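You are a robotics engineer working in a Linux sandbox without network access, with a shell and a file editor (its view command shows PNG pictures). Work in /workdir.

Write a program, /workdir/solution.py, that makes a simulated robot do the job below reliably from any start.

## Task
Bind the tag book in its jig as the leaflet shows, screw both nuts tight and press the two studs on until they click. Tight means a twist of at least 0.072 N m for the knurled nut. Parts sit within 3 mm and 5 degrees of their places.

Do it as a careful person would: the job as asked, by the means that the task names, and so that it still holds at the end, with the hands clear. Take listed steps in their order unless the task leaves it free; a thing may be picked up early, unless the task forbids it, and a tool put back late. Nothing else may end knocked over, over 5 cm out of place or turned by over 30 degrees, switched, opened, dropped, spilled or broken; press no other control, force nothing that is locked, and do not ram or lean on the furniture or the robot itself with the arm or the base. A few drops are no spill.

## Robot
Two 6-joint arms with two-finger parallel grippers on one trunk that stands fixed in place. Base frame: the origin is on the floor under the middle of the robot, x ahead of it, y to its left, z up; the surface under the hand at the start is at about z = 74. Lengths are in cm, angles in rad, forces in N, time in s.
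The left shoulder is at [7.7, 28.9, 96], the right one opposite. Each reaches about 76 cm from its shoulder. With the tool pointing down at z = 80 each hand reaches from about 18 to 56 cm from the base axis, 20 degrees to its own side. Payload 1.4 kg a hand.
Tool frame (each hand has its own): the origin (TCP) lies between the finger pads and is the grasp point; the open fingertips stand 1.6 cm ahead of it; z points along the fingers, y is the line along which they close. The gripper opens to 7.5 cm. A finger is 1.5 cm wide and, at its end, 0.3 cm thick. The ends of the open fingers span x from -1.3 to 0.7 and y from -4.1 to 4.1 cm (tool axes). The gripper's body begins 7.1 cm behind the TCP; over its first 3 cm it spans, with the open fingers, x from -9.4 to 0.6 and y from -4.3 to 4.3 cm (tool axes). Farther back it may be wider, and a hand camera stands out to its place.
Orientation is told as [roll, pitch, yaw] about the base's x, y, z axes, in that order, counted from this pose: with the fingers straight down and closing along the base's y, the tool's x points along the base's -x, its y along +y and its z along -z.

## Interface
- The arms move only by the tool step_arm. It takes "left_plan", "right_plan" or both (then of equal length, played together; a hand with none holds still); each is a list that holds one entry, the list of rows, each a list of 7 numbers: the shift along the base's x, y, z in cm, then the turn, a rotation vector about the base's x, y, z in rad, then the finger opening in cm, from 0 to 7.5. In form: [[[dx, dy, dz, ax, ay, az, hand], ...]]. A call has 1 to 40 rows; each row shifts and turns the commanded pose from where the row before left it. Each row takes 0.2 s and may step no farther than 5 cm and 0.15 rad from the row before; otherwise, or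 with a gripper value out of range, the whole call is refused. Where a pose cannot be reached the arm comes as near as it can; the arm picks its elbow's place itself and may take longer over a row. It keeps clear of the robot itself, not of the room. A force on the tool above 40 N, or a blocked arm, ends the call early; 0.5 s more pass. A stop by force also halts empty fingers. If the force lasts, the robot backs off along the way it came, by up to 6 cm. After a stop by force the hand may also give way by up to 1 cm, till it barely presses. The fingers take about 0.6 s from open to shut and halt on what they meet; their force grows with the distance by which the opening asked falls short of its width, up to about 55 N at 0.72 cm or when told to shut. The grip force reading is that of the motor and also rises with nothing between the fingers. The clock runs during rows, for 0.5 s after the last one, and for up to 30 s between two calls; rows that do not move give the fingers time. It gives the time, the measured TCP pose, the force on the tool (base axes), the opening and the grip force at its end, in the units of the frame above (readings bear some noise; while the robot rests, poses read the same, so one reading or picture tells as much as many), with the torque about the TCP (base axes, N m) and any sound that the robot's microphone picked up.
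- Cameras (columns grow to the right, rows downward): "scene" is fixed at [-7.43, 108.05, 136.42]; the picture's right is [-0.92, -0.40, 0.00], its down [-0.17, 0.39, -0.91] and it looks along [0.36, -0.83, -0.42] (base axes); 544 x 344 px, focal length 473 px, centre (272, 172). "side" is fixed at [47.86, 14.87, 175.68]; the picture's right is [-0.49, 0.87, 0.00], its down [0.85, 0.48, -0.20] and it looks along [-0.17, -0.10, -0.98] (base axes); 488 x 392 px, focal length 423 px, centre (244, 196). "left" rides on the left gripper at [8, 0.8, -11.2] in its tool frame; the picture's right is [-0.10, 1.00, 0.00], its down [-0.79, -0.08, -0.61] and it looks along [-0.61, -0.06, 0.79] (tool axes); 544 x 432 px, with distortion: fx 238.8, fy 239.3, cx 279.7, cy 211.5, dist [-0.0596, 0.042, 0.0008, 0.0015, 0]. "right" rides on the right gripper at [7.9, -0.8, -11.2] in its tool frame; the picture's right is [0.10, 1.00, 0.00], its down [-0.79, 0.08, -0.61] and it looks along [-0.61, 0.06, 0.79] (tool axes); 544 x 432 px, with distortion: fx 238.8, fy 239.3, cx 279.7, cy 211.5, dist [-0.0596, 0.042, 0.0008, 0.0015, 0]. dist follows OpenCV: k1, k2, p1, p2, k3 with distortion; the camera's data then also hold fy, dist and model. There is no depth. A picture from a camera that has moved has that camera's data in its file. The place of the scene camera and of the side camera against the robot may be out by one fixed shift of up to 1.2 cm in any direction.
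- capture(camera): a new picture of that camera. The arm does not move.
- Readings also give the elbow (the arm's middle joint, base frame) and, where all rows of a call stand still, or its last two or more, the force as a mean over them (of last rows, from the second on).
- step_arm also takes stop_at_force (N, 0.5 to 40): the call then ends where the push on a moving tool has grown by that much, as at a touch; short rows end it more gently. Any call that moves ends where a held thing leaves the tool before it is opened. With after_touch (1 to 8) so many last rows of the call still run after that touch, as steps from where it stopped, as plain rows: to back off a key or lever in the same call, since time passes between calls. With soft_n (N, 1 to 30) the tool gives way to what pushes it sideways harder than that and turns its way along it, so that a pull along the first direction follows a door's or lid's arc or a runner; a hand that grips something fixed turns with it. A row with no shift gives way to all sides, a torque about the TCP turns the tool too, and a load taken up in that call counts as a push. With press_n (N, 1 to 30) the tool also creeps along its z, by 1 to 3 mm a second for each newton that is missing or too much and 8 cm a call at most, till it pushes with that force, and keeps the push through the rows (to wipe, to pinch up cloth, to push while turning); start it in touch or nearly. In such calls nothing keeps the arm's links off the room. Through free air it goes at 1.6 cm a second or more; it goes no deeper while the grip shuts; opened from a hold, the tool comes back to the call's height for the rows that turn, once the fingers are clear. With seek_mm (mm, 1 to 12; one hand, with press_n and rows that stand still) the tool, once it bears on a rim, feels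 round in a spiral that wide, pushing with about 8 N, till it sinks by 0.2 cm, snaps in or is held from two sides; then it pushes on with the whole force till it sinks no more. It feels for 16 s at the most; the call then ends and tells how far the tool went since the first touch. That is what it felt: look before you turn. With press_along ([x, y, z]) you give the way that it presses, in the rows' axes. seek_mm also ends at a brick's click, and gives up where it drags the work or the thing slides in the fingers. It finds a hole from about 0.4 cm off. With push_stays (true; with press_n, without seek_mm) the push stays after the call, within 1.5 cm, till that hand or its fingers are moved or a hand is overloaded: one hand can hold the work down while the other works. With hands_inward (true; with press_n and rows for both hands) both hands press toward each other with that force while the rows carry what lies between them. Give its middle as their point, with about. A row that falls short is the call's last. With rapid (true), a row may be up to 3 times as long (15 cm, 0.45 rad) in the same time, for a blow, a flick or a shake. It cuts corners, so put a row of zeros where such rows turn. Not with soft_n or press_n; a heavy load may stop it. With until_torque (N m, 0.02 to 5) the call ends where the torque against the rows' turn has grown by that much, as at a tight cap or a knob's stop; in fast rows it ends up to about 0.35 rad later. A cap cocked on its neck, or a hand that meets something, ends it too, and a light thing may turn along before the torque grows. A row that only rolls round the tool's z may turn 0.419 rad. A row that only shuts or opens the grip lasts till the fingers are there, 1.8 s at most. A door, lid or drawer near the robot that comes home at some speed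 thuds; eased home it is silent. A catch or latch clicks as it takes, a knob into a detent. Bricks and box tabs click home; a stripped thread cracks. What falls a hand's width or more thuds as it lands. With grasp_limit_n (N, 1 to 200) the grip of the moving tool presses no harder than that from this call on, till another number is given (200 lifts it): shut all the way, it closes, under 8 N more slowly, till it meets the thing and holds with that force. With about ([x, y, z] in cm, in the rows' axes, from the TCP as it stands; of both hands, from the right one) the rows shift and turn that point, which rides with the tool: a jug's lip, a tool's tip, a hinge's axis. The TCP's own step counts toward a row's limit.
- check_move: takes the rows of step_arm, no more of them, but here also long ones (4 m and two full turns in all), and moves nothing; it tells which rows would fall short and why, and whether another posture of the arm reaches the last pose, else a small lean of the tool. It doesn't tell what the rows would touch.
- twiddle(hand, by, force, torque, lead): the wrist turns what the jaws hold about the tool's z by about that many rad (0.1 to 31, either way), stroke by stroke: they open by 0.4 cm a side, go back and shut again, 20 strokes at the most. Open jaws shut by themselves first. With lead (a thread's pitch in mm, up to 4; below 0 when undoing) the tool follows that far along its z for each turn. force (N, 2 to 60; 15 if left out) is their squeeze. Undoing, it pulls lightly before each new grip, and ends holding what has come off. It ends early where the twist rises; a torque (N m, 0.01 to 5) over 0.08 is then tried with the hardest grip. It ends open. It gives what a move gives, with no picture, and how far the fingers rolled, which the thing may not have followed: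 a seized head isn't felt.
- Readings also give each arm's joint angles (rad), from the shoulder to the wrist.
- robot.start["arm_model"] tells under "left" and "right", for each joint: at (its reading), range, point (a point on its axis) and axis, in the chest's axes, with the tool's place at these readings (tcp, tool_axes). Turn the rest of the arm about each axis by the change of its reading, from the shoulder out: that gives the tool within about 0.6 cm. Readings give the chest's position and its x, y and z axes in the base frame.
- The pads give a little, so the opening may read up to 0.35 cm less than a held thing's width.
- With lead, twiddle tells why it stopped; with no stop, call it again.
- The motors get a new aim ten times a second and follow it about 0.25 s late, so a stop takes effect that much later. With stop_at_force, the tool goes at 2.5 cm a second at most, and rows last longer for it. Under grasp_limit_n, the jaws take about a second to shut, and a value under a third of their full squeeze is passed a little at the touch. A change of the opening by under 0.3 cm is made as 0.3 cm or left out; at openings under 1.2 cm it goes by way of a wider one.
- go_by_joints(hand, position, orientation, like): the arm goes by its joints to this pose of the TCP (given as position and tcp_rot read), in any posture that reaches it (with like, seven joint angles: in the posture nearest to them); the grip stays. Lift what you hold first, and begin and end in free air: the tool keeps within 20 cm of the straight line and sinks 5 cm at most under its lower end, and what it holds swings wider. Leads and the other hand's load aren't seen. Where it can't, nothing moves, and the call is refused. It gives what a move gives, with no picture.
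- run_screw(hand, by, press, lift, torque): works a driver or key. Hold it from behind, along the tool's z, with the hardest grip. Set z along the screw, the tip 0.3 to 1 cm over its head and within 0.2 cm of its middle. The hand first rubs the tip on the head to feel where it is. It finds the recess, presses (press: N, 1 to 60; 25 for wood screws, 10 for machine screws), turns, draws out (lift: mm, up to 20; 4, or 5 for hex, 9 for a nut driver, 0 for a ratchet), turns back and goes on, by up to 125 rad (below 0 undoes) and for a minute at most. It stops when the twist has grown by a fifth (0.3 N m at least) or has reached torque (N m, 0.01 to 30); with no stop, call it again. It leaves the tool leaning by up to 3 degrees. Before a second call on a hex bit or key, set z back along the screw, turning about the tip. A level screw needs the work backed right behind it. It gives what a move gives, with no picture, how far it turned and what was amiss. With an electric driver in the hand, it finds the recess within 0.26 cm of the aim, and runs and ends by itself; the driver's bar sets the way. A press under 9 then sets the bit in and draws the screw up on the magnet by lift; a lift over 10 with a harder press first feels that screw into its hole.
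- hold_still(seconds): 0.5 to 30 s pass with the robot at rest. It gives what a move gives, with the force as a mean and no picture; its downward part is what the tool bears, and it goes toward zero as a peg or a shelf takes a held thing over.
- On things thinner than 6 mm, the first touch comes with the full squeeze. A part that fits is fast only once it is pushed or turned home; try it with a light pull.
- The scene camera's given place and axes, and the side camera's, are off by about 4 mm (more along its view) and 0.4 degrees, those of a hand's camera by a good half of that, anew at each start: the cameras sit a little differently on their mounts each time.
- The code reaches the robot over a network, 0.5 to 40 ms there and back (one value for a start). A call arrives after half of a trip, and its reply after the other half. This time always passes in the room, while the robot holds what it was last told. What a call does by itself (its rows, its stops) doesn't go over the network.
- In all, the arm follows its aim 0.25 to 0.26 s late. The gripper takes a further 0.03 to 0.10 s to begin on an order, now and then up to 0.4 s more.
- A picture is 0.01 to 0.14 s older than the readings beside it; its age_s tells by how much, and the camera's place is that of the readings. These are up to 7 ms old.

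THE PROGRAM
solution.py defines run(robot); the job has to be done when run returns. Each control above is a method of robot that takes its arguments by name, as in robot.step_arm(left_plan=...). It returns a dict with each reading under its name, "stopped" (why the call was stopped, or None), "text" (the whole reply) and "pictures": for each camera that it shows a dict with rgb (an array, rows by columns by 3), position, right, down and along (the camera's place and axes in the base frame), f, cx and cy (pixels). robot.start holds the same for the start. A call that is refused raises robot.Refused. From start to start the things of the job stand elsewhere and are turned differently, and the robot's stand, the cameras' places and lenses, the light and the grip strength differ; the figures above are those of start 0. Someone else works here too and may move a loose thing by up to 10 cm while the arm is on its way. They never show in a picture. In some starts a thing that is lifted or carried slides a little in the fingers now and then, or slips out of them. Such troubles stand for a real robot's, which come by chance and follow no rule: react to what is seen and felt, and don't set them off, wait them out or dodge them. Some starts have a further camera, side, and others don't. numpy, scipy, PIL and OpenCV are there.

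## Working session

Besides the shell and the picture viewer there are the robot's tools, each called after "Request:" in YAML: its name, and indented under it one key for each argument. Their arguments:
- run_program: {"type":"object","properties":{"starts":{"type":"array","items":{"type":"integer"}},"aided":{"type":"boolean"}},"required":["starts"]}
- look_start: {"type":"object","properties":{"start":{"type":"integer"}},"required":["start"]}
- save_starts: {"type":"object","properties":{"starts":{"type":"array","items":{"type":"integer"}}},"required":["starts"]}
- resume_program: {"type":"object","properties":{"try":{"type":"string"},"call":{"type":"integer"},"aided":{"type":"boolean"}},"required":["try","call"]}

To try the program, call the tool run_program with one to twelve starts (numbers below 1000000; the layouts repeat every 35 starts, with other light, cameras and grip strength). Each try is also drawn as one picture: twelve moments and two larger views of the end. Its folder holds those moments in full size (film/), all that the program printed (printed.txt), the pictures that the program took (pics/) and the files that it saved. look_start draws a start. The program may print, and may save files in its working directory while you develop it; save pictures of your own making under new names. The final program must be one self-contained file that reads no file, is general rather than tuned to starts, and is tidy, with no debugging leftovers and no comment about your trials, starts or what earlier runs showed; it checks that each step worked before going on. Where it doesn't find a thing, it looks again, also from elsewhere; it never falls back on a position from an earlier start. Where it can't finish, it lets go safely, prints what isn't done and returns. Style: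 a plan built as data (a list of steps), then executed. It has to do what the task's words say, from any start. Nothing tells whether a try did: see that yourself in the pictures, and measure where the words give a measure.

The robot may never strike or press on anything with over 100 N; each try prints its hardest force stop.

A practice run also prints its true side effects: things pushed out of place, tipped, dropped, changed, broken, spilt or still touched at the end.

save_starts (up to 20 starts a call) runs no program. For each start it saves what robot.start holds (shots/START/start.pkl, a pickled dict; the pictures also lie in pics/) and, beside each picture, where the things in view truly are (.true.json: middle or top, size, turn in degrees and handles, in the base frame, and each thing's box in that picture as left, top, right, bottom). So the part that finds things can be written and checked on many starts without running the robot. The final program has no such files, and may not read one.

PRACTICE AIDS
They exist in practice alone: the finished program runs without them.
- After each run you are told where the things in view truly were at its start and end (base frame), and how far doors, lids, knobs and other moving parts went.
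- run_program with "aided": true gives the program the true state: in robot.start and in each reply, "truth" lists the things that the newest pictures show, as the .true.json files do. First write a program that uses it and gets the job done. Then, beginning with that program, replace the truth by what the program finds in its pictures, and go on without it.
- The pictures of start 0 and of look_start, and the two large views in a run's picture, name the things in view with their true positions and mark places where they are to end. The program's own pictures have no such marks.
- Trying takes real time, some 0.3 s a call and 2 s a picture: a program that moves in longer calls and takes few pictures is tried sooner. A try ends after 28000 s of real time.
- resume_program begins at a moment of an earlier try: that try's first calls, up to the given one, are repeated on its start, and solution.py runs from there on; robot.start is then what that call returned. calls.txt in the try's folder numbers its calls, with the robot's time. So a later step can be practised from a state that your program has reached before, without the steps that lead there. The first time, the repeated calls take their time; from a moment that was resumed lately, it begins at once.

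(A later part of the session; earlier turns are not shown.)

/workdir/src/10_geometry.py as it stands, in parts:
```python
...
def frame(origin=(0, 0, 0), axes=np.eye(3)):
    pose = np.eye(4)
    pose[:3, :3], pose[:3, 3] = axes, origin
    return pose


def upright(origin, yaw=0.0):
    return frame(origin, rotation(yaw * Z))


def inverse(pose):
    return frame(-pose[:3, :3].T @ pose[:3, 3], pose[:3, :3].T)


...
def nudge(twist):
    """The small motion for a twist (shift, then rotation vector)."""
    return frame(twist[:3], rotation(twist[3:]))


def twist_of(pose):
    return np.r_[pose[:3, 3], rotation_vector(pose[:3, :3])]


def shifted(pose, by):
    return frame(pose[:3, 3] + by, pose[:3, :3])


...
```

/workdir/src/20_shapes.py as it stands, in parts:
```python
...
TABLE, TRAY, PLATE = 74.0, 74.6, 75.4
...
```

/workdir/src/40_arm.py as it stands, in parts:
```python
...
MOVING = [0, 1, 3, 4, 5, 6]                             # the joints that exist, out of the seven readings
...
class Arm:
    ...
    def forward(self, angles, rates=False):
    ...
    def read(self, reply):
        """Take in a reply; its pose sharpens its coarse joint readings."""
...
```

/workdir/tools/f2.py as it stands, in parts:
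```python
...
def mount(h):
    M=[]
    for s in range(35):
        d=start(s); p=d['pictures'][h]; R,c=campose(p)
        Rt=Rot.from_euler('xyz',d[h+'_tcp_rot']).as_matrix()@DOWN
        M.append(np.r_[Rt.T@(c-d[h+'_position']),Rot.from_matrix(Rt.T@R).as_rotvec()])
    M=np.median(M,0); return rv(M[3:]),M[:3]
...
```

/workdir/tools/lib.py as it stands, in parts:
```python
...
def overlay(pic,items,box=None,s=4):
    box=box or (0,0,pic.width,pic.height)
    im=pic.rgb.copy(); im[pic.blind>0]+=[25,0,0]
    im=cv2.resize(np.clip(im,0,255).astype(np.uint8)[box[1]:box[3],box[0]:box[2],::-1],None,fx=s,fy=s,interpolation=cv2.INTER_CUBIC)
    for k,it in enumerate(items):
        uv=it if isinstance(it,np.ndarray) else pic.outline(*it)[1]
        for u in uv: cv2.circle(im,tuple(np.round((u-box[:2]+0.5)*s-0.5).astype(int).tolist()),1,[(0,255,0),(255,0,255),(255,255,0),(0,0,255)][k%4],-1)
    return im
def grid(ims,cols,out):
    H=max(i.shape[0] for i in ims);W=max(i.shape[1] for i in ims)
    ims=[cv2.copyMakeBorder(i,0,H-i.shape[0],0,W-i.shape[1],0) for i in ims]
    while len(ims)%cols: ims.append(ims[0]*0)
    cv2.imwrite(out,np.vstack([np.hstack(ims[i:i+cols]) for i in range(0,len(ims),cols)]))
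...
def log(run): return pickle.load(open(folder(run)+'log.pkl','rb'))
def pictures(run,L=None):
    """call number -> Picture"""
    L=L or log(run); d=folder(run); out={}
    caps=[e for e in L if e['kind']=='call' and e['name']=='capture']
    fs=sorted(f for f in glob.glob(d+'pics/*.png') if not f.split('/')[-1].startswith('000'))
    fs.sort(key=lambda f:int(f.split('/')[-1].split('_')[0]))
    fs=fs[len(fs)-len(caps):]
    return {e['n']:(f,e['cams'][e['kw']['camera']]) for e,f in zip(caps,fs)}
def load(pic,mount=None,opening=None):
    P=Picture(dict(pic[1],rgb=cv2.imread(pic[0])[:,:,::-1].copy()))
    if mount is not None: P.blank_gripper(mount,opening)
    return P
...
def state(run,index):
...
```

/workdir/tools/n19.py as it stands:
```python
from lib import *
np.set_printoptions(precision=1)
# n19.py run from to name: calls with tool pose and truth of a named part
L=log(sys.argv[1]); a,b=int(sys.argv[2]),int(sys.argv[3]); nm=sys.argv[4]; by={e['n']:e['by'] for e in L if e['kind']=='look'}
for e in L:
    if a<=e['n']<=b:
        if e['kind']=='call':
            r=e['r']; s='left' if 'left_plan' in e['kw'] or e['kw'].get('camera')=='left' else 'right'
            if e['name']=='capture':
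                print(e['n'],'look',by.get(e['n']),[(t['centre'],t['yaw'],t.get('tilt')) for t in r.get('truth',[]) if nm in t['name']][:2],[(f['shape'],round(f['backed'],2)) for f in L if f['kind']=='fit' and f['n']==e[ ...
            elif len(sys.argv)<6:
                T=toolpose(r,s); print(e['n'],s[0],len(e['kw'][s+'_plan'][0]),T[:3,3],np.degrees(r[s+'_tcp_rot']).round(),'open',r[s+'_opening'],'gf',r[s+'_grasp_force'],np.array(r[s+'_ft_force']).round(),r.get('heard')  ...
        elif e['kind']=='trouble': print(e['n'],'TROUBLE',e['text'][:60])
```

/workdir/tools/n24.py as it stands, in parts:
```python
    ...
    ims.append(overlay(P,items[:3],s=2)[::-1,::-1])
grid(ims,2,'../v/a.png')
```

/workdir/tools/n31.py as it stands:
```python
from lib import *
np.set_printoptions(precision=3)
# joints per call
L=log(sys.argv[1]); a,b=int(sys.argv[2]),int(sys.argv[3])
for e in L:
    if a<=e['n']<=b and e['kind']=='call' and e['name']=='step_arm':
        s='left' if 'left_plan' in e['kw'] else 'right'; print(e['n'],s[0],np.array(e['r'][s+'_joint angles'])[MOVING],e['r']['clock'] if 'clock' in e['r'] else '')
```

```bash
cd /workdir/tools; python3 ev.py 037:190 213 330 | cut -c1-150 | head -50; python3 n19.py 037:190 213 262 cream | cut -c1-200 | tail -32; python3 ev.py 037:190 10 36 search,fit | cut -c1-120 | grep -i jig | head -20
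```

```text
  213 inspect JIG 0.95/360  [52.57, 11.88, 75.42] [1, 0, 1, 0, -4, 0]
  213 inspect SPACER 0.96/67  [52.51, 11.86, 77.01] [0, 0, 1, -12, 2, 7]
  213 inspect SPACER 0.96/67  [52.51, 11.87, 77.02] [0, 0, -2, -12, 2, 7]
  213 inspect SPACER 0.50/35  [52.57, 11.85, 77.79] [0, 0, 3, -31, 3, 4]
  213 CONFIRM spacer bar [ -0.4  -0.2   0.9 -12.5   2.    6.8] [0.95, 0.96]
== 213 thread the cream page
  218 fit_loose cream page 0.99/161 1.00 [41.57, -15.05, 75.3] [-2, 2, 1, 10, -5, 4]
  225 take_hold PAGE 0.89/167  [41.47, -15.01, 75.27] [-1, 0, 0, 5, -3, 0]
  229 take_hold PAGE 0.89/168  [41.44, -15.0, 75.23] [0, 0, 0, 0, 1, -1]
  232 check_load PAGE 0.81/128  [41.63, -14.97, 83.87] [0, 0, 0, 0, -10, -3]
  243 fit_loose cream page 0.99/206 0.00 [39.84, 10.51, 73.97] [3, -2, 0, 4, -3, -2]
  253 fit_loose cream page 0.94/195 0.00 [39.82, 10.5, 74.0] [-1, -1, -1, 2, -5, 0]
  265 fit_loose cream page 0.93/196 0.00 [39.83, 10.47, 74.02] [3, 0, -2, 1, -3, -5]
  277 fit_loose cream page 0.97/203 0.00 [39.79, 10.48, 73.97] [4, 0, -4, 1, -2, -9]
  289 fit_loose cream page 0.98/203 0.00 [39.82, 10.52, 73.98] [2, 0, 0, 3, -2, 5]
  301 fit_loose cream page 0.98/204 0.00 [39.81, 10.47, 74.0] [3, 0, -2, 2, -2, -2]
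  313 fit_loose cream page 0.94/197 0.00 [39.78, 10.51, 73.97] [3, 0, -3, 1, 0, -2]
  320 TROUBLE the cream page could not be picked up
  326 inspect JIG 0.95/318  [52.61, 11.85, 75.42] [0, 0, 0, 2, -1, 1]
  326 inspect PAGE 0.53/74  [52.49, 11.85, 77.57] [-1, 0, -1, -7, 0, 3]
  326 inspect PAGE 0.45/62  [52.48, 11.79, 77.57] [-1, -1, -4, -19, -13, 3]
  326 inspect PAGE 0.43/58  [52.56, 11.83, 77.97] [0, 0, -3, -32, 1, 13]
  326 inspect PAGE 0.36/65  [52.7, 11.84, 78.58] [1, 0, 0, 33, -6, -2]
  326 inspect PAGE 0.29/42  [52.72, 11.84, 78.52] [2, 0, -4, -38, -10, -14]
  326 inspect PAGE 0.34/64  [52.54, 11.84, 79.54] [0, 0, 3, -13, 18, -9]
  326 inspect PAGE 0.36/66  [52.53, 11.86, 79.56] [0, 0, 0, -12, 11, -5]
  326 inspect PAGE 0.46/91  [52.32, 11.91, 79.9] [-2, 1, 1, 15, 35, -22]
  326 inspect PAGE 0.47/91  [52.38, 11.92, 80.4] [-2, 1, 3, -2, 19, 0]
  326 inspect PAGE 0.47/91  [52.38, 11.88, 80.44] [-2, 0, 0, 3, 10, 0]
  326 inspect PAGE 0.49/94  [52.38, 11.67, 80.49] [-2, -2, -2, -1, 3, 3]
  326 inspect PAGE 0.42/87  [52.5, 11.82, 80.85] [0, 0, -2, -7, 0, 1]
  326 CONFIRM cream page [-536.  -121.6 -746.5   -3.1   13.8    1.5] [0.95, 0.0]
  329 fit_loose cream page 0.93/193 0.00 [39.84, 10.52, 74.03] [0, -1, 0, 1, -1, -1]
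231 r 8 [ 41.9 -19.7  85.5] [  3. -19.  96.] open 5.49 gf 53.1 [ 0. -1. -4.]  
232 look pick [([41.4, -19.3, 84.7], -88.0, 1)] [('PAGE', np.float64(0.81))]
233 r 12 [39.9  3.7 85.3] [  3. -17.  95.] open 5.49 gf 53.6 [-9. -9. -1.]  
234 r 11 [40.3  3.7 76.6] [  3. -17.  94.] open 5.49 gf 52.7 [-1.  0.  2.]  
235 r 7 [40.3  3.7 75.8] [  3. -17.  94.] open 5.49 gf 52.7 [1. 1. 6.]  
236 r 1 [40.3  3.8 75.8] [  3. -17.  94.] open 5.49 gf 53.4 [-0. -1.  2.]  
237 r 2 [39.9  3.7 75.9] [  3. -17.  94.] open 7.06 gf 0.2 [1. 2. 0.]  
238 r 8 [40.   3.5 85.5] [  3. -17.  94.] open 7.09 gf 0.0 [ 0. -0. -4.]  
239 r 21 [ 29.4 -30.9  95.3] [0. 5. 4.] open 7.09 gf 0.0 [6. 1. 1.]  
240 r 1 [ 29.4 -30.8  95.3] [0. 5. 4.] open 7.09 gf 0.1 [0. 1. 0.]  
241 l 21 [39.2 10.9 85. ] [ -5. -19. -88.] open 7.5 gf 0.1 [-7.  3. -0.]  
242 l 9 [39.2 11.  78.1] [ -5. -19. -89.] open 7.5 gf 0.1 [0. 0. 3.]  
243 look approach [([39.4, 4.6, 74.5], -90.0, 0)] [('PAGE', np.float64(0.99))]
244 l 7 [39.3 10.8 85.1] [ -5. -19. -89.] open 7.5 gf 0.1 [ 1.  1. -3.]  
245 l 19 [43.3 34.6 95.8] [-2. -6.  0.] open 7.5 gf 0.0 [-1. -1. -4.]  
246 look survey [([39.4, 4.6, 74.5], -90.0, 0)] [('PAGE', np.float64(0.39)), ('PAGE', np.float64(0.19)), ('PAGE', np.float64(0.19)), ('PAGE', np.float64(0.27))]
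247 l 8 [48.7 34.  95.8] [-1. -6.  0.] open 7.5 gf 0.1 [-13.   0.  -4.]  
248 look survey [([39.4, 4.6, 74.5], -90.0, 0)] [('PAGE', np.float64(0.23)), ('PAGE', np.float64(0.23)), ('PAGE', np.float64(0.23)), ('PAGE', np.float64(0.18))]
249 l 12 [43.   9.8 95.7] [ 1. -5. -0.] open 7.5 gf 0.0 [-1.  2. -2.]  
250 look survey [([39.4, 4.6, 74.5], -90.0, 0)] [('PAGE', np.float64(0.99)), ('PAGE', np.float64(0.67)), ('PAGE', np.float64(0.67)), ('PAGE', np.float64(0.37))]
251 l 20 [39.9 11.1 85.2] [ -5. -19. -88.] open 7.5 gf 0.0 [ 7. -4. -0.]  
252 l 9 [39.6 10.8 78.2] [ -4. -19. -89.] open 7.5 gf 0.2 [1. 0. 3.]  
253 look approach [([39.4, 4.6, 74.5], -90.0, 0)] [('PAGE', np.float64(0.94)), ('PAGE', np.float64(0.36)), ('PAGE', np.float64(0.41)), ('PAGE', np.float64(0.41))]
254 l 7 [39.6 10.8 85.1] [ -4. -19. -89.] open 7.5 gf 0.0 [-0.  1. -4.]  
255 l 21 [37.2 28.8 95.6] [-1. -6.  0.] open 7.5 gf 0.0 [-1. -2. -4.]  
256 look survey [([39.4, 4.6, 74.5], -90.0, 0)] [('PAGE', np.float64(0.33)), ('PAGE', np.float64(0.4)), ('PAGE', np.float64(0.4)), ('PAGE', np.float64(0.34))]
257 l 10 [47.2 29.  95.7] [-1. -6. -0.] open 7.5 gf 0.0 [-11.  -0.  -4.]  
258 look survey [([39.4, 4.6, 74.5], -90.0, 0)] [('PAGE', np.float64(0.4)), ('PAGE', np.float64(0.39)), ('PAGE', np.float64(0.39)), ('PAGE', np.float64(0.27))]
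259 l 13 [37.2  4.  95.5] [ 2. -5. -0.] open 7.5 gf 0.0 [ 2. -2. -1.]  
260 look survey [([39.4, 4.6, 74.5], -90.0, 0)] [('PAGE', np.float64(0.54)), ('PAGE', np.float64(0.58)), ('PAGE', np.float64(0.55)), ('PAGE', np.float64(0.38))]
261 l 6 [33.9  6.7 96.1] [-7. 13.  3.] open 7.5 gf 0.0 [ 8. -6.  2.]  
262 look survey [([39.4, 4.6, 74.5], -90.0, 0)] [('PAGE', np.float64(0.91)), ('PAGE', np.float64(0.49)), ('PAGE', np.float64(0.49)), ('PAGE', np.float64(0.51))]
  10 calibrate JIG 0.92/520  [52.51, 10.73, 75.48] [1, 1, 1, 11, -15, -1]
  36 fit_loose jig 0.91/449 1.00 [51.13, 13.84, 74.28] [11, 3, -11, 48, 66, 1]
  36 fit_loose jig 0.68/355 1.00 [51.13, 3.27, 73.77] [0, 0, 0, 3, 0, -2]
  36 fit_loose jig 0.68/355 1.00 [51.13, 3.27, 73.77] [0, 0, 0, 3, 0, -2]
  36 spot_jig JIG 0.91/449  [51.14, 13.84, 74.27] [0, 0, 0, 0, 0, 0]
```

```bash
cd /workdir/tools; python3 ev.py 037:204 0 205 | grep -v survey | grep -v 'inspect SPACER'| grep -v 'inspect PAGE' | cut -c1-130 | head -90
```

```text
== 0 find the jig and the parts
  2 spot_jig JIG 0.94/546  [57.39, 2.12, 75.87] [0, 0, 0, 0, 0, 0]
  2 adjust right 0.19 [ -1.   2.   2.   0. -24.   6.] [56.94, 2.55, 75.4]
  4 calibrate JIG 0.97/550  [56.86, 1.65, 75.21] [-1, -9, -2, -14, -3, -7]
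  4 adjust right 0.39 [ -2.  -4.   4.   7. -22.  54.] [57.18, 1.65, 75.4]
  6 calibrate JIG 0.96/432  [57.21, 1.69, 75.52] [0, 0, 1, 3, -1, 2]
  6 adjust right 0.48 [ -1.  -2.   8.   2. -20.  54.] [57.25, 1.64, 75.4]
  8 calibrate JIG 0.92/500  [57.16, 1.73, 75.3] [-1, 1, -1, -2, -2, 1]
  8 adjust right 0.57 [ -1.  -3.  12.   0. -22.  52.] [57.23, 1.73, 75.4]
  16 spot_jig JIG 0.90/507  [55.32, 5.21, 73.56] [0, 0, 0, 0, 1, 0]
  16 adjust left 0.62 [  0. -22. -23. -68.   5.  10.] [57.88, 3.46, 75.4]
  18 calibrate JIG 0.85/485  [58.53, 2.61, 75.57] [6, -9, 2, -10, 1, -6]
  18 adjust left 0.93 [   1.   14.   -6. -124.    0.  -27.] [57.99, 2.64, 75.4]
  20 calibrate JIG 0.86/491  [58.03, 2.48, 75.28] [0, -2, -1, -8, 0, -3]
  20 adjust left 0.95 [   2.   11.    8. -135.    0.  -33.] [57.92, 2.5, 75.4]
  22 calibrate JIG 0.88/402  [58.34, 2.18, 75.5] [4, -3, 1, -9, -5, -4]
  22 adjust left 1.37 [   3.   24.   -3. -136.    4.  -22.] [57.95, 2.49, 75.4]
== 26 thread the first spacer bar
  31 fit_loose spacer bar 0.99/99 1.00 [55.57, -40.1, 74.38] [-3, 3, 1, 3, 8, -2]
  37 take_hold SPACER 0.99/99  [55.6, -40.12, 74.44] [0, 0, 1, -2, 1, -5]
  40 check_load SPACER 0.96/82  [55.42, -40.09, 83.59] [0, 0, 0, -15, 0, 1]
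  51 fit_loose spacer bar 0.79/62 1.00 [44.65, -4.17, 74.1] [-3, -1, 1, 5, -4, -5]
  56 take_hold SPACER 0.76/59  [44.53, -4.17, 74.28] [-1, 0, 2, 0, -1, 4]
  59 check_load SPACER 0.78/50  [44.63, -4.14, 83.42] [0, 0, -2, -9, 1, -1]
  61 check_load SPACER 0.71/32  [57.22, 2.81, 81.9] [-1, 0, -1, -5, 1, -9]
  61 line_up JIG 0.17/58  [58.31, 2.97, 75.31] [4, 5, -1, 7, 4, -12]
  61 line_up JIG 0.29/120  [60.04, 1.44, 75.82] [21, -11, 4, 67, -12, -29]
  61 TROUBLE the book is not where it was
  74 inspect JIG 0.18/73  [58.1, 2.84, 75.55] [2, 4, 1, -2, 6, -10]
  74 inspect JIG 0.21/78  [56.56, 3.07, 75.3] [-14, 6, -1, 24, -2, -9]
  77 spot_jig JIG 0.91/473  [57.72, 2.68, 75.63] [0, 0, 0, 1, 0, 0]
  77 TROUBLE the jig is not where it was
  83 inspect JIG 0.95/375  [58.53, 2.33, 75.38] [8, -4, -3, 2, 2, -3]
  83 CONFIRM spacer bar [  0.1   1.8   4.6 -49.4   0.4  -0.5] [0.95, 0.54]
  86 fit_loose spacer bar 0.67/52 1.00 [44.69, -4.13, 73.93] [1, 1, -3, 4, 15, 12]
  91 take_hold SPACER 0.77/60  [44.52, -4.16, 74.19] [-2, -1, 3, 0, 0, -6]
  94 check_load SPACER 0.80/51  [44.63, -4.11, 83.32] [0, 0, -2, -4, 0, 2]
  96 check_load SPACER 0.77/50  [58.32, 2.45, 82.49] [-1, 0, -1, -5, 0, -1]
  96 line_up JIG 0.16/55  [58.77, 2.84, 75.46] [2, 5, 1, 3, 5, -10]
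  96 line_up JIG 0.24/89  [57.27, 3.02, 76.2] [-13, 7, 8, -11, 15, 10]
  96 TROUBLE the book is not where it was
  109 inspect JIG 0.16/74  [58.92, 2.09, 75.39] [4, -2, 0, -5, -8, 21]
  109 inspect JIG 0.24/105  [59.44, 1.3, 76.22] [9, -10, 8, 62, -43, -30]
  112 spot_jig JIG 0.91/471  [57.72, 2.7, 75.67] [0, 0, 0, 1, 0, 0]
  112 TROUBLE the jig is not where it was
  118 inspect JIG 0.95/352  [57.81, 2.52, 74.66] [1, -2, -10, 12, 21, -7]
  118 CONFIRM spacer bar [ -0.1   1.8  -0.1 -51.1   0.9   2.9] [0.95, 0.57]
  119 inspect JIG 0.40/149  [57.77, 2.35, 73.99] [0, -2, -7, -1, 19, -4]
  119 inspect JIG 0.98/401  [58.87, 2.2, 75.75] [10, -3, 11, -12, -25, 0]
  119 CONFIRM spacer bar [  0.    1.6   7.  -44.3  -0.4   3.9] [0.98, 0.38]
  119 TROUBLE the spacer bar does not sit where it should
  124 inspect JIG 0.94/433  [58.91, 2.22, 75.48] [0, 0, -3, -1, 9, 0]
  124 CONFIRM spacer bar [ -0.8   1.7   2.3 -46.2  -7.3  13.5] [0.94, 0.49]
  128 TROUBLE the spacer bar could not be picked up
  134 inspect JIG 0.96/357  [58.64, 2.29, 75.39] [-3, 1, -1, 2, -7, 3]
  134 CONFIRM spacer bar [  0.2   1.7   1.2 -47.1   0.7   0. ] [0.96, 0.57]
  135 inspect JIG 0.95/354  [58.64, 2.3, 75.4] [0, 0, 0, 1, -3, 0]
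  135 CONFIRM spacer bar [  0.3   1.4   2.1 -38.8   1.1  -3.5] [0.95, 0.37]
  135 TROUBLE the spacer bar does not sit where it should
  140 inspect JIG 0.95/354  [59.16, 2.15, 75.53] [5, -2, 1, 2, -1, -1]
  140 CONFIRM spacer bar [  0.2   2.    2.7 -55.4   0.8   3.1] [0.95, 0.55]
  141 inspect JIG 0.95/366  [59.16, 2.16, 75.52] [0, 0, 0, -1, 0, 0]
  141 CONFIRM spacer bar [ -0.1   1.8   0.  -50.8   0.8   7.4] [0.95, 0.55]
== 141 thread the pink page
  155 TROUBLE the pink page could not be picked up
  161 inspect JIG 0.93/233  [58.5, 2.35, 75.44] [-7, 2, -1, 1, -5, 1]
  161 CONFIRM pink page [-592.6  -25.3 -748.2   -4.8   10.2   -3. ] [0.93, 0.0]
  166 fit_loose pink page 0.91/168 1.00 [58.11, 23.75, 75.28] [7, -1, -2, 4, -9, 0]
  170 take_hold PAGE 0.87/146  [58.13, 23.8, 75.07] [0, 0, -2, 0, -4, 0]
  173 check_load PAGE 0.85/128  [58.16, 23.74, 84.65] [0, -1, 0, 5, -13, 25]
  175 check_load PAGE 0.81/120  [57.93, 2.43, 83.39] [0, 0, 0, -4, -1, 2]
  175 line_up JIG 0.82/74  [58.79, 2.2, 75.47] [3, -2, 0, -5, -4, -12]
  177 check_load PAGE 0.85/127  [58.29, 2.31, 81.19] [0, 0, 0, 4, 1, -1]
  177 line_up JIG 0.89/114  [58.56, 2.24, 75.35] [-2, 0, -1, 5, 4, 10]
  179 check_load PAGE 0.85/127  [58.26, 2.29, 81.29] [0, 0, 0, -2, -1, 1]
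  179 line_up JIG 0.87/112  [58.53, 2.23, 75.37] [0, 0, 0, -2, 2, -2]
  181 check_load PAGE 0.85/127  [58.29, 2.29, 81.36] [0, 0, 0, 1, 2, -1]
  181 line_up JIG 0.87/114  [58.51, 2.25, 75.32] [0, 0, 0, -2, 2, 4]
  192 PECK pink page True calls 11 rubs 1 [  -1.5    2.    -5.3   -8.9 -185.     5.1]
  198 PECK pink page True calls 6 rubs 0 [  -2.6    0.7   -5.2  -25.5 -202.7    2.7]
  203 inspect JIG 0.76/243  [58.97, 2.14, 75.75] [5, -1, 4, -9, -13, 14]
  203 CONFIRM pink page [  0.2  -0.4  -5.2 -76.1   4.    4.7] [0.76, 0.91]
== 203 thread the second spacer bar
```

```bash
cd /workdir/tools; cat > n32.py <<'E'
from lib import *
np.set_printoptions(precision=1)
def views(run,side,least=.85):
    L=log(run); job=state(run,1); h=[h for h in (job.worker,job.helper) if h.side==side][0]
    h.shift=np.zeros(3); h.offsets=np.zeros(6); st=L[0]['r']; h.links=np.array(st[side+'_joint angles'])[MOVING]
    links={}; sides={}
    for e in L:
        if e['kind']=='call':
            if e['name']=='step_arm' and side+'_plan' in e['kw']: h.read(e['r'])
            if e['name']=='capture' and e['kw']['camera']==side: links[e['n']]=h.links.copy()
    V={}
    for e in L:
        if e['kind']=='fit' and e['shape']=='JIG' and e['backed']>least and e['count']>250 and e['n'] in links and e['by'][-1] in('spot_jig','calibrate','inspect','line_up'): V[e['n']]=(links[e['n']],e['pose'],e['by'][-1])
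    T=[t for e in L if e['kind'] in('start','call') for t in e['r'].get('truth',[]) if t['name']=='binding jig'][0]
    return h,V,upright([T['centre'][0],T['centre'][1]+5.3,PLATE])
def M1(h,q,v): return shifted(h.forward(q+v[:6]),v[6:9])
def M0(h,q,v): return h.forward(q+v[:6])
def M2(h,q,v):
    return frame(h.forward(q+np.r_[0,v[9:11],0,0,0])[:3,3]+v[6:9],h.forward(q+v[:6])[:3,:3])
def M3(h,q,v):  # rotation about the tcp in the tool frame
    P=h.forward(q+np.r_[0,v[9:11],0,0,0]); return shifted(P,v[6:9])@nudge(np.r_[v[:6]*[10,10,10,1,1,1]])
def M4(h,q,v):  # joint offsets, shift in tool frame too
    return shifted(h.forward(q+v[:6]),v[6:9])@frame(v[11:14])
def M5(h,q,v):  # joint offsets with gains
    return shifted(h.forward(q+v[:6]+v[14:20]*(q-h.zero)),v[6:9])
def M6(h,q,v):  # joint offsets with gains, no shift
    return h.forward(q+v[:6]+v[14:20]*(q-h.zero))
if __name__=='__main__':
  for run in sys.argv[2:]:
    h,V,J=views(run,sys.argv[1]); print(run,len(V))
    for M in (M0,M1,M2,M3,M4,M5,M6):
        def res(v,raw=False):
            R=np.array([twist_of(inverse(J)@M(h,q,v)@h.mount@nudge(v[20:26])@p) for q,p,_ in V.values()])
            return R if raw else np.r_[(R/[.1,.1,.1,.01,.01,.01]).ravel(),v[:6]/.15,v[6:9]/3,v[9:11]/.02,v[11:14]/3,v[14:20]/.1,v[20:26]/[.05,.05,.05,.004,.004,.004]]
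        b=least_squares(res,np.zeros(26),loss='soft_l1'); v=b.x; R=res(v,True)
        print(' ',M.__name__,'%.0f'%b.cost,R.std(0)*[10,10,10,1e3,1e3,1e3],(v[:6]*1e3).round().astype(int),v[6:9],v[11:14] if M is M4 else '',(v[14:20]*1e3).round().astype(int) if M in(M5,M6) else '')
E
python3 n32.py left 037:204 035:169 035:145 037:190 037:195 035:162
```

```text
037:204 13
  M0 203 [ 4.7  2.8  3.6 11.9 13.2  3.4] [  49 -147  377 -353   13    1] [ 0. -0.  0.]  
  M1 54 [3.7 1.2 2.4 5.6 6.9 3.6] [   1   18  160 -293   -1  -29] [-3.7  0.5  4.7]  
  M2 88 [4.4 1.1 2.9 4.1 8.4 4.7] [ 23 -41 -41 -41  10  -7] [-5.3  1.  -3.3]  
  M3 84 [2.9 0.9 5.5 4.6 7.1 2.4] [ 0 28 87  3  2 28] [-4.9  1.3  1.3]  
  M4 52 [3.5 1.4 2.5 5.3 6.8 2.7] [  -2   20  140 -272   -4  -29] [-3.9  0.5  4.5] [-0.2  0.2  0.3] 
  M5 40 [3.1 0.9 2.4 5.8 8.1 4.9] [  21   77  -38 -197   -4  -36] [-4.2  0.8  2.8]  [-23 -40 -80  35 -11   5]
  M6 90 [ 3.5  1.   2.8 15.3 25.4  8.4] [ -51 -228  265 -332    5   -7] [-0. -0. -0.]  [  97  -10 -174   48    1   -6]
035:169 5
  M0 66 [ 6.1  7.2  5.4 10.3  8.   3.1] [  31 -165  307 -249   18    0] [0. 0. 0.]  
  M1 16 [2.8 0.8 1.7 5.5 2.  2.7] [  18   15   70 -204    5  -10] [-3.3  1.3  2.3]  
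  M2 29 [4.6 1.5 2.3 7.7 7.4 3.8] [ 51 -41 -41 -41  15  20] [-2.6  0.1 -1.4]  
  M3 35 [6.8 1.8 1.4 5.6 5.5 2.1] [-12 -24  -8   3   0  25] [-3.1  0.4 -2.6]  
  M4 13 [2.4 0.9 0.8 4.1 2.4 2.8] [  23  -18  166 -268    7   -4] [-2.8  1.   2.7] [-0.3  0.2 -0.5] 
  M5 13 [1.7 0.4 1.1 7.8 4.9 3.7] [  36   64  107 -270    5   -7] [-3.5  1.8  4.9]  [-12 -11   7  38 -13   3]
  M6 29 [ 5.8  0.4  1.  12.1 14.2  7.4] [ -37 -215  296 -274   11    1] [ 0.  0. -0.]  [ 76  32 -48  -3  -1  -6]
035:145 13
  M0 24 [1.5 0.9 1.7 2.6 2.7 1. ] [ -14   80 -125  134   24  -72] [-0.  0. -0.]  
  M1 9 [0.5 0.4 0.9 3.  4.4 1.1] [  0 -17  28  78  20 -57] [ 2.5 -0.6 -0.2]  
  M2 15 [0.4 0.5 1.5 4.1 3.5 1. ] [ 14  31  31  31  22 -50] [ 0.8  0.9 -0.2]  
  M3 25 [ 0.6  1.1  1.1  3.4 13.2  1.8] [ 59  30 158 -14  12  57] [ 2.8 -0.2  4. ]  
  M4 8 [0.3 0.4 0.9 2.9 3.2 1. ] [  0 -25  40  76  22 -58] [ 2.6 -0.9 -0.2] [ 0.2  0.1 -0. ] 
  M5 8 [0.3 0.4 0.9 2.5 4.  1.1] [  6   3 -10  96  22 -55] [ 2.1 -0.3 -0.5]  [ 19 -15  -8 -13  -1   2]
  M6 11 [0.3 0.6 0.9 2.9 5.5 1.7] [ -19  109 -139  131   24  -71] [ 0.  0. -0.]  [-17 -56  -9 -27   4   0]
037:190 20
  M0 59 [2.2 1.9 2.3 4.1 5.3 1.2] [  12  -81  135 -121   15   14] [-0. -0.  0.]  
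  M1 7 [0.4 0.3 0.3 3.9 4.7 1.2] [ -1   7 -23 -56  16  -3] [-2.1 -0.1  0.1]  
  M2 13 [0.4 0.6 0.4 4.3 5.1 1.3] [ 19 -26 -26 -26  17  17] [-1.4 -0.  -0.1]  
  M3 29 [1.5 0.7 0.9 4.9 9.9 1.4] [-33 -22 -88  -7   7   5] [-1.8  0.3 -1.7]  
  M4 6 [0.3 0.3 0.3 3.9 4.6 1.2] [ -3   6 -28 -50  17  -5] [-2.1 -0.2 -0.3] [-0.   0.  -0.3] 
  M5 6 [0.3 0.3 0.2 3.9 4.4 1.3] [  6  -8 -25 -47  18   3] [-1.8  0.1 -0.5]  [  9  -1 -12 -11   2   0]
  M6 17 [0.6 0.3 1.  4.7 5.4 4.7] [  26 -112  149 -141   22   23] [-0. -0.  0.]  [ 59  12 -40  10  14   5]
037:195 9
  M0 44 [ 1.2  2.   2.7 11.3 11.9 14.4] [  -5  -75  152 -102    5   76] [-0.  0. -0.]  
  M1 33 [ 1.8  0.9  2.7  6.9 12.7 14.5] [ -26  -22  117 -116    7   68] [-1.1 -0.9  1.8]  
  M2 52 [ 3.4  2.1  3.1 10.4 12.3 13.5] [-1 -8 -8 -8 10 86] [-0.8  0.7 -0.7]  
  M3 43 [ 2.6  1.   2.5 17.3 15.8  7.9] [ -12   20 -102   20  -13  -92] [-0.2  0.1 -1.7]  
  M4 29 [ 1.3  0.4  2.6  5.9 12.7 14.5] [ -18  -43  132 -111   10   77] [-0.6 -1.   0.6] [-0.1  0.1 -0.8] 
  M5 16 [1.3 0.4 1.2 4.1 5.1 8. ] [-13  56  87 -99  22  75] [-1.7  0.6  2.9]  [14 -6 66  3  9 12]
  M6 29 [ 1.6  0.6  3.   7.7 13.6  5.1] [ -33  -88  151 -107   16   72] [-0.  0.  0.]  [ 41   7  -6 -16   1  10]
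035:162 19
  M0 22 [0.9 0.6 1.2 4.3 5.5 1.6] [  9  54 -74  85  63 -54] [-0. -0.  0.]  
  M1 11 [0.2 0.3 0.7 4.3 5.9 1.6] [ 13  -1  11  58  58 -47] [ 1.7 -0.5  0.1]  
  M2 15 [0.4 0.4 0.8 4.9 5.8 1.6] [ 11  24  24  24  59 -52] [ 1.3  0.2 -0.6]  
  M3 50 [ 0.8  1.   1.2  7.5 30.1  3.9] [-25 -40  27 -37  44  64] [ 3.7 -0.2  1.8]  
  M4 10 [0.2 0.3 0.7 4.3 5.7 1.6] [ 14  -4  18  53  59 -46] [ 1.7 -0.7  0.6] [0.2 0.  0.3] 
  M5 9 [0.2 0.4 0.5 4.5 5.8 1.7] [ 16 -10  31  49  61 -43] [ 2.  -0.7  0.1]  [ 23 -13 -14  -7   1   3]
  M6 12 [0.2 0.4 0.6 4.9 6.7 1.5] [  7  70 -79  77  62 -56] [ 0. -0. -0.]  [-22 -50 -15 -20  -1  -4]
```

```bash
cd /workdir/tools; python3 n19.py 037:204 59 75 spacer | cut -c1-150; python3 n31.py 037:204 59 75;python3 n31.py 037:204 173 200; cat > n33.py <<'E'
from lib import *
# n33.py run n... : full pictures with the last fits
run=sys.argv[1]; L=log(run); pics=pictures(run,L); ims=[]
for n in map(int,sys.argv[2:]):
    fs=[e for e in L if e['kind']=='fit' and e['n']==n]; lk=[e for e in L if e['kind']=='look' and e['n']==n][0]
    P=load(pics[n],lk['mount'],lk['opening']); last={e['shape']:e for e in fs[::-1]}
    im=overlay(P,[(globals()[e['shape']],e['guess'],[]) for e in last.values() if e['shape'] in('JIG',)],s=1.4); cv2.putText(im,str(n),(5,20),0,.7,(0,0,255),2); ims.append(im)
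grid(ims,2,'../v/a.png')
E
python3 n33.py 037:204 61 74 83 177
```

```text
59 look pick [([55.9, 27.9, 75.0], -87.0, 0), ([46.3, -39.3, 75.0], -98.0, 0)] [('SPACER', np.float64(0.78))]
60 l 8 [57.8  2.3 83.5] [ 3. 29. 97.] open 5.49 gf 50.1 [ 3. -1.  0.]  
61 look line_up [([55.9, 27.9, 75.0], -87.0, 0), ([46.3, -39.3, 75.0], -98.0, 0)] [('SPACER', np.float64(0.71)), ('JIG', np.float64(0.17)), ('JIG', np
61 TROUBLE the book is not where it was
62 l 1 [58.   2.2 83.7] [ 3. 29. 97.] open 5.49 gf 50.0 [ 6. -2.  0.]  
63 l 2 [58.   2.2 83.7] [ 3. 29. 97.] open 5.49 gf 49.7 [ 6. -2.  0.]  
64 l 3 [57.1  2.5 83.8] [ 4. 29. 98.] open 5.49 gf 50.4 [-2.  1. -4.]  
65 l 8 [44.6 -4.2 84.3] [ 8. 27. 84.] open 5.49 gf 50.8 [-1.  1. -4.]  
66 l 10 [45.5 -4.8 77.4] [ 6. 28. 82.] open 5.49 gf 49.8 [-6.  3.  3.]  
67 l 8 [45.5 -4.4 75.8] [ 7. 28. 83.] open 5.49 gf 49.9 [ 0. -0.  2.]  
68 l 1 [45.6 -4.4 75.8] [ 7. 28. 83.] open 5.49 gf 49.7 [-4.  1. -0.]  
69 l 2 [45.5 -4.4 75.8] [ 7. 28. 83.] open 7.1 gf 0.1 [-4.  1.  0.]  
70 l 8 [45.4 -4.3 84.9] [ 7. 28. 83.] open 7.1 gf 0.1 [-2.  0. -3.]  
71 r 1 [ 29.9 -32.3  95.3] [-1. -1.  3.] open 7.11 gf 0.2 [-1. -0.  0.]  
72 r 2 [ 29.9 -32.3  95.3] [-1. -1.  3.] open 7.11 gf 0.2 [-1. -0.  0.]  
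73 l 8 [57.9  2.3 83.2] [ 6. 33. 99.] open 7.48 gf 0.1 [ 2. -1.  1.]  
74 look inspect [([55.9, 27.9, 75.0], -87.0, 0), ([46.3, -39.3, 75.0], -98.0, 0)] [('JIG', np.float64(0.18)), ('JIG', np.float64(0.21))]
75 l 4 [57.6  2.5 84.2] [ 6. 33. 99.] open 7.48 gf 0.0 [-1.  0. -3.]  
60 l [0.298 1.269 0.569 1.141 1.086 2.021] 139.2
62 l [0.298 1.262 0.578 1.122 1.086 2.019] 141.4
63 l [0.298 1.262 0.581 1.121 1.086 2.019] 142.4
64 l [0.3   1.206 0.682 1.093 1.086 2.03 ] 143.5
65 l [0.501 0.958 1.129 1.011 1.079 1.941] 145.6
66 l [0.503 1.101 1.143 0.829 1.079 1.929] 148.2
67 l [0.496 1.126 1.162 0.789 1.079 1.934] 150.3
68 l [0.496 1.127 1.159 0.789 1.079 1.934] 151.0
69 l [0.496 1.129 1.159 0.789 1.079 1.934] 152.2
70 l [0.496 0.965 1.093 1.023 1.079 1.932] 154.3
71 r [-0.058  0.038  1.892  1.199  1.595 -0.108] 155.0
72 r [-0.058  0.038  1.892  1.199  1.595 -0.108] 155.9
73 l [0.279 1.292 0.578 1.11  0.998 2.021] 158.4
75 l [0.279 1.239 0.641 1.101 1.    2.028] 161.2
174 l [0.304 1.253 0.592 1.087 1.084 2.026] 376.7
176 l [0.305 1.292 0.604 1.026 1.086 2.023] 378.4
178 l [0.304 1.281 0.625 1.012 1.084 2.021] 380.1
180 l [0.305 1.279 0.627 1.011 1.084 2.03 ] 381.8
182 l [0.304 1.286 0.607 0.983 1.094 1.939] 384.0
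183 l [0.305 1.286 0.606 0.984 1.098 1.925] 385.7
184 l [0.305 1.297 0.579 0.998 1.103 1.915] 387.4
185 l [0.305 1.283 0.609 0.998 1.101 1.916] 389.1
186 l [0.305 1.295 0.578 1.004 1.101 1.916] 390.9
187 l [0.305 1.292 0.583 1.016 1.101 1.916] 392.6
188 l [0.305 1.293 0.579 1.016 1.101 1.92 ] 394.3
189 l [0.305 1.29  0.585 1.012 1.101 1.92 ] 396.0
190 l [0.305 1.297 0.572 1.018 1.101 1.92 ] 397.8
191 l [0.305 1.307 0.571 1.021 1.098 1.918] 400.5
192 l [0.304 1.309 0.588 1.014 1.114 1.918] 402.8
193 l [0.305 1.351 0.534 1.011 1.103 1.918] 404.5
194 l [0.304 1.333 0.581 0.99  1.098 1.918] 406.2
195 l [0.304 1.318 0.614 0.972 1.1   1.918] 408.0
196 l [0.304 1.318 0.62  0.949 1.103 1.92 ] 409.7
197 l [0.304 1.309 0.637 0.942 1.103 1.918] 411.4
198 l [0.304 1.297 0.656 0.934 1.103 1.92 ] 412.8
199 l [0.293 1.347 0.592 0.967 1.045 1.977] 415.1
200 l [0.291 1.354 0.579 0.974 1.042 1.969] 415.8
```

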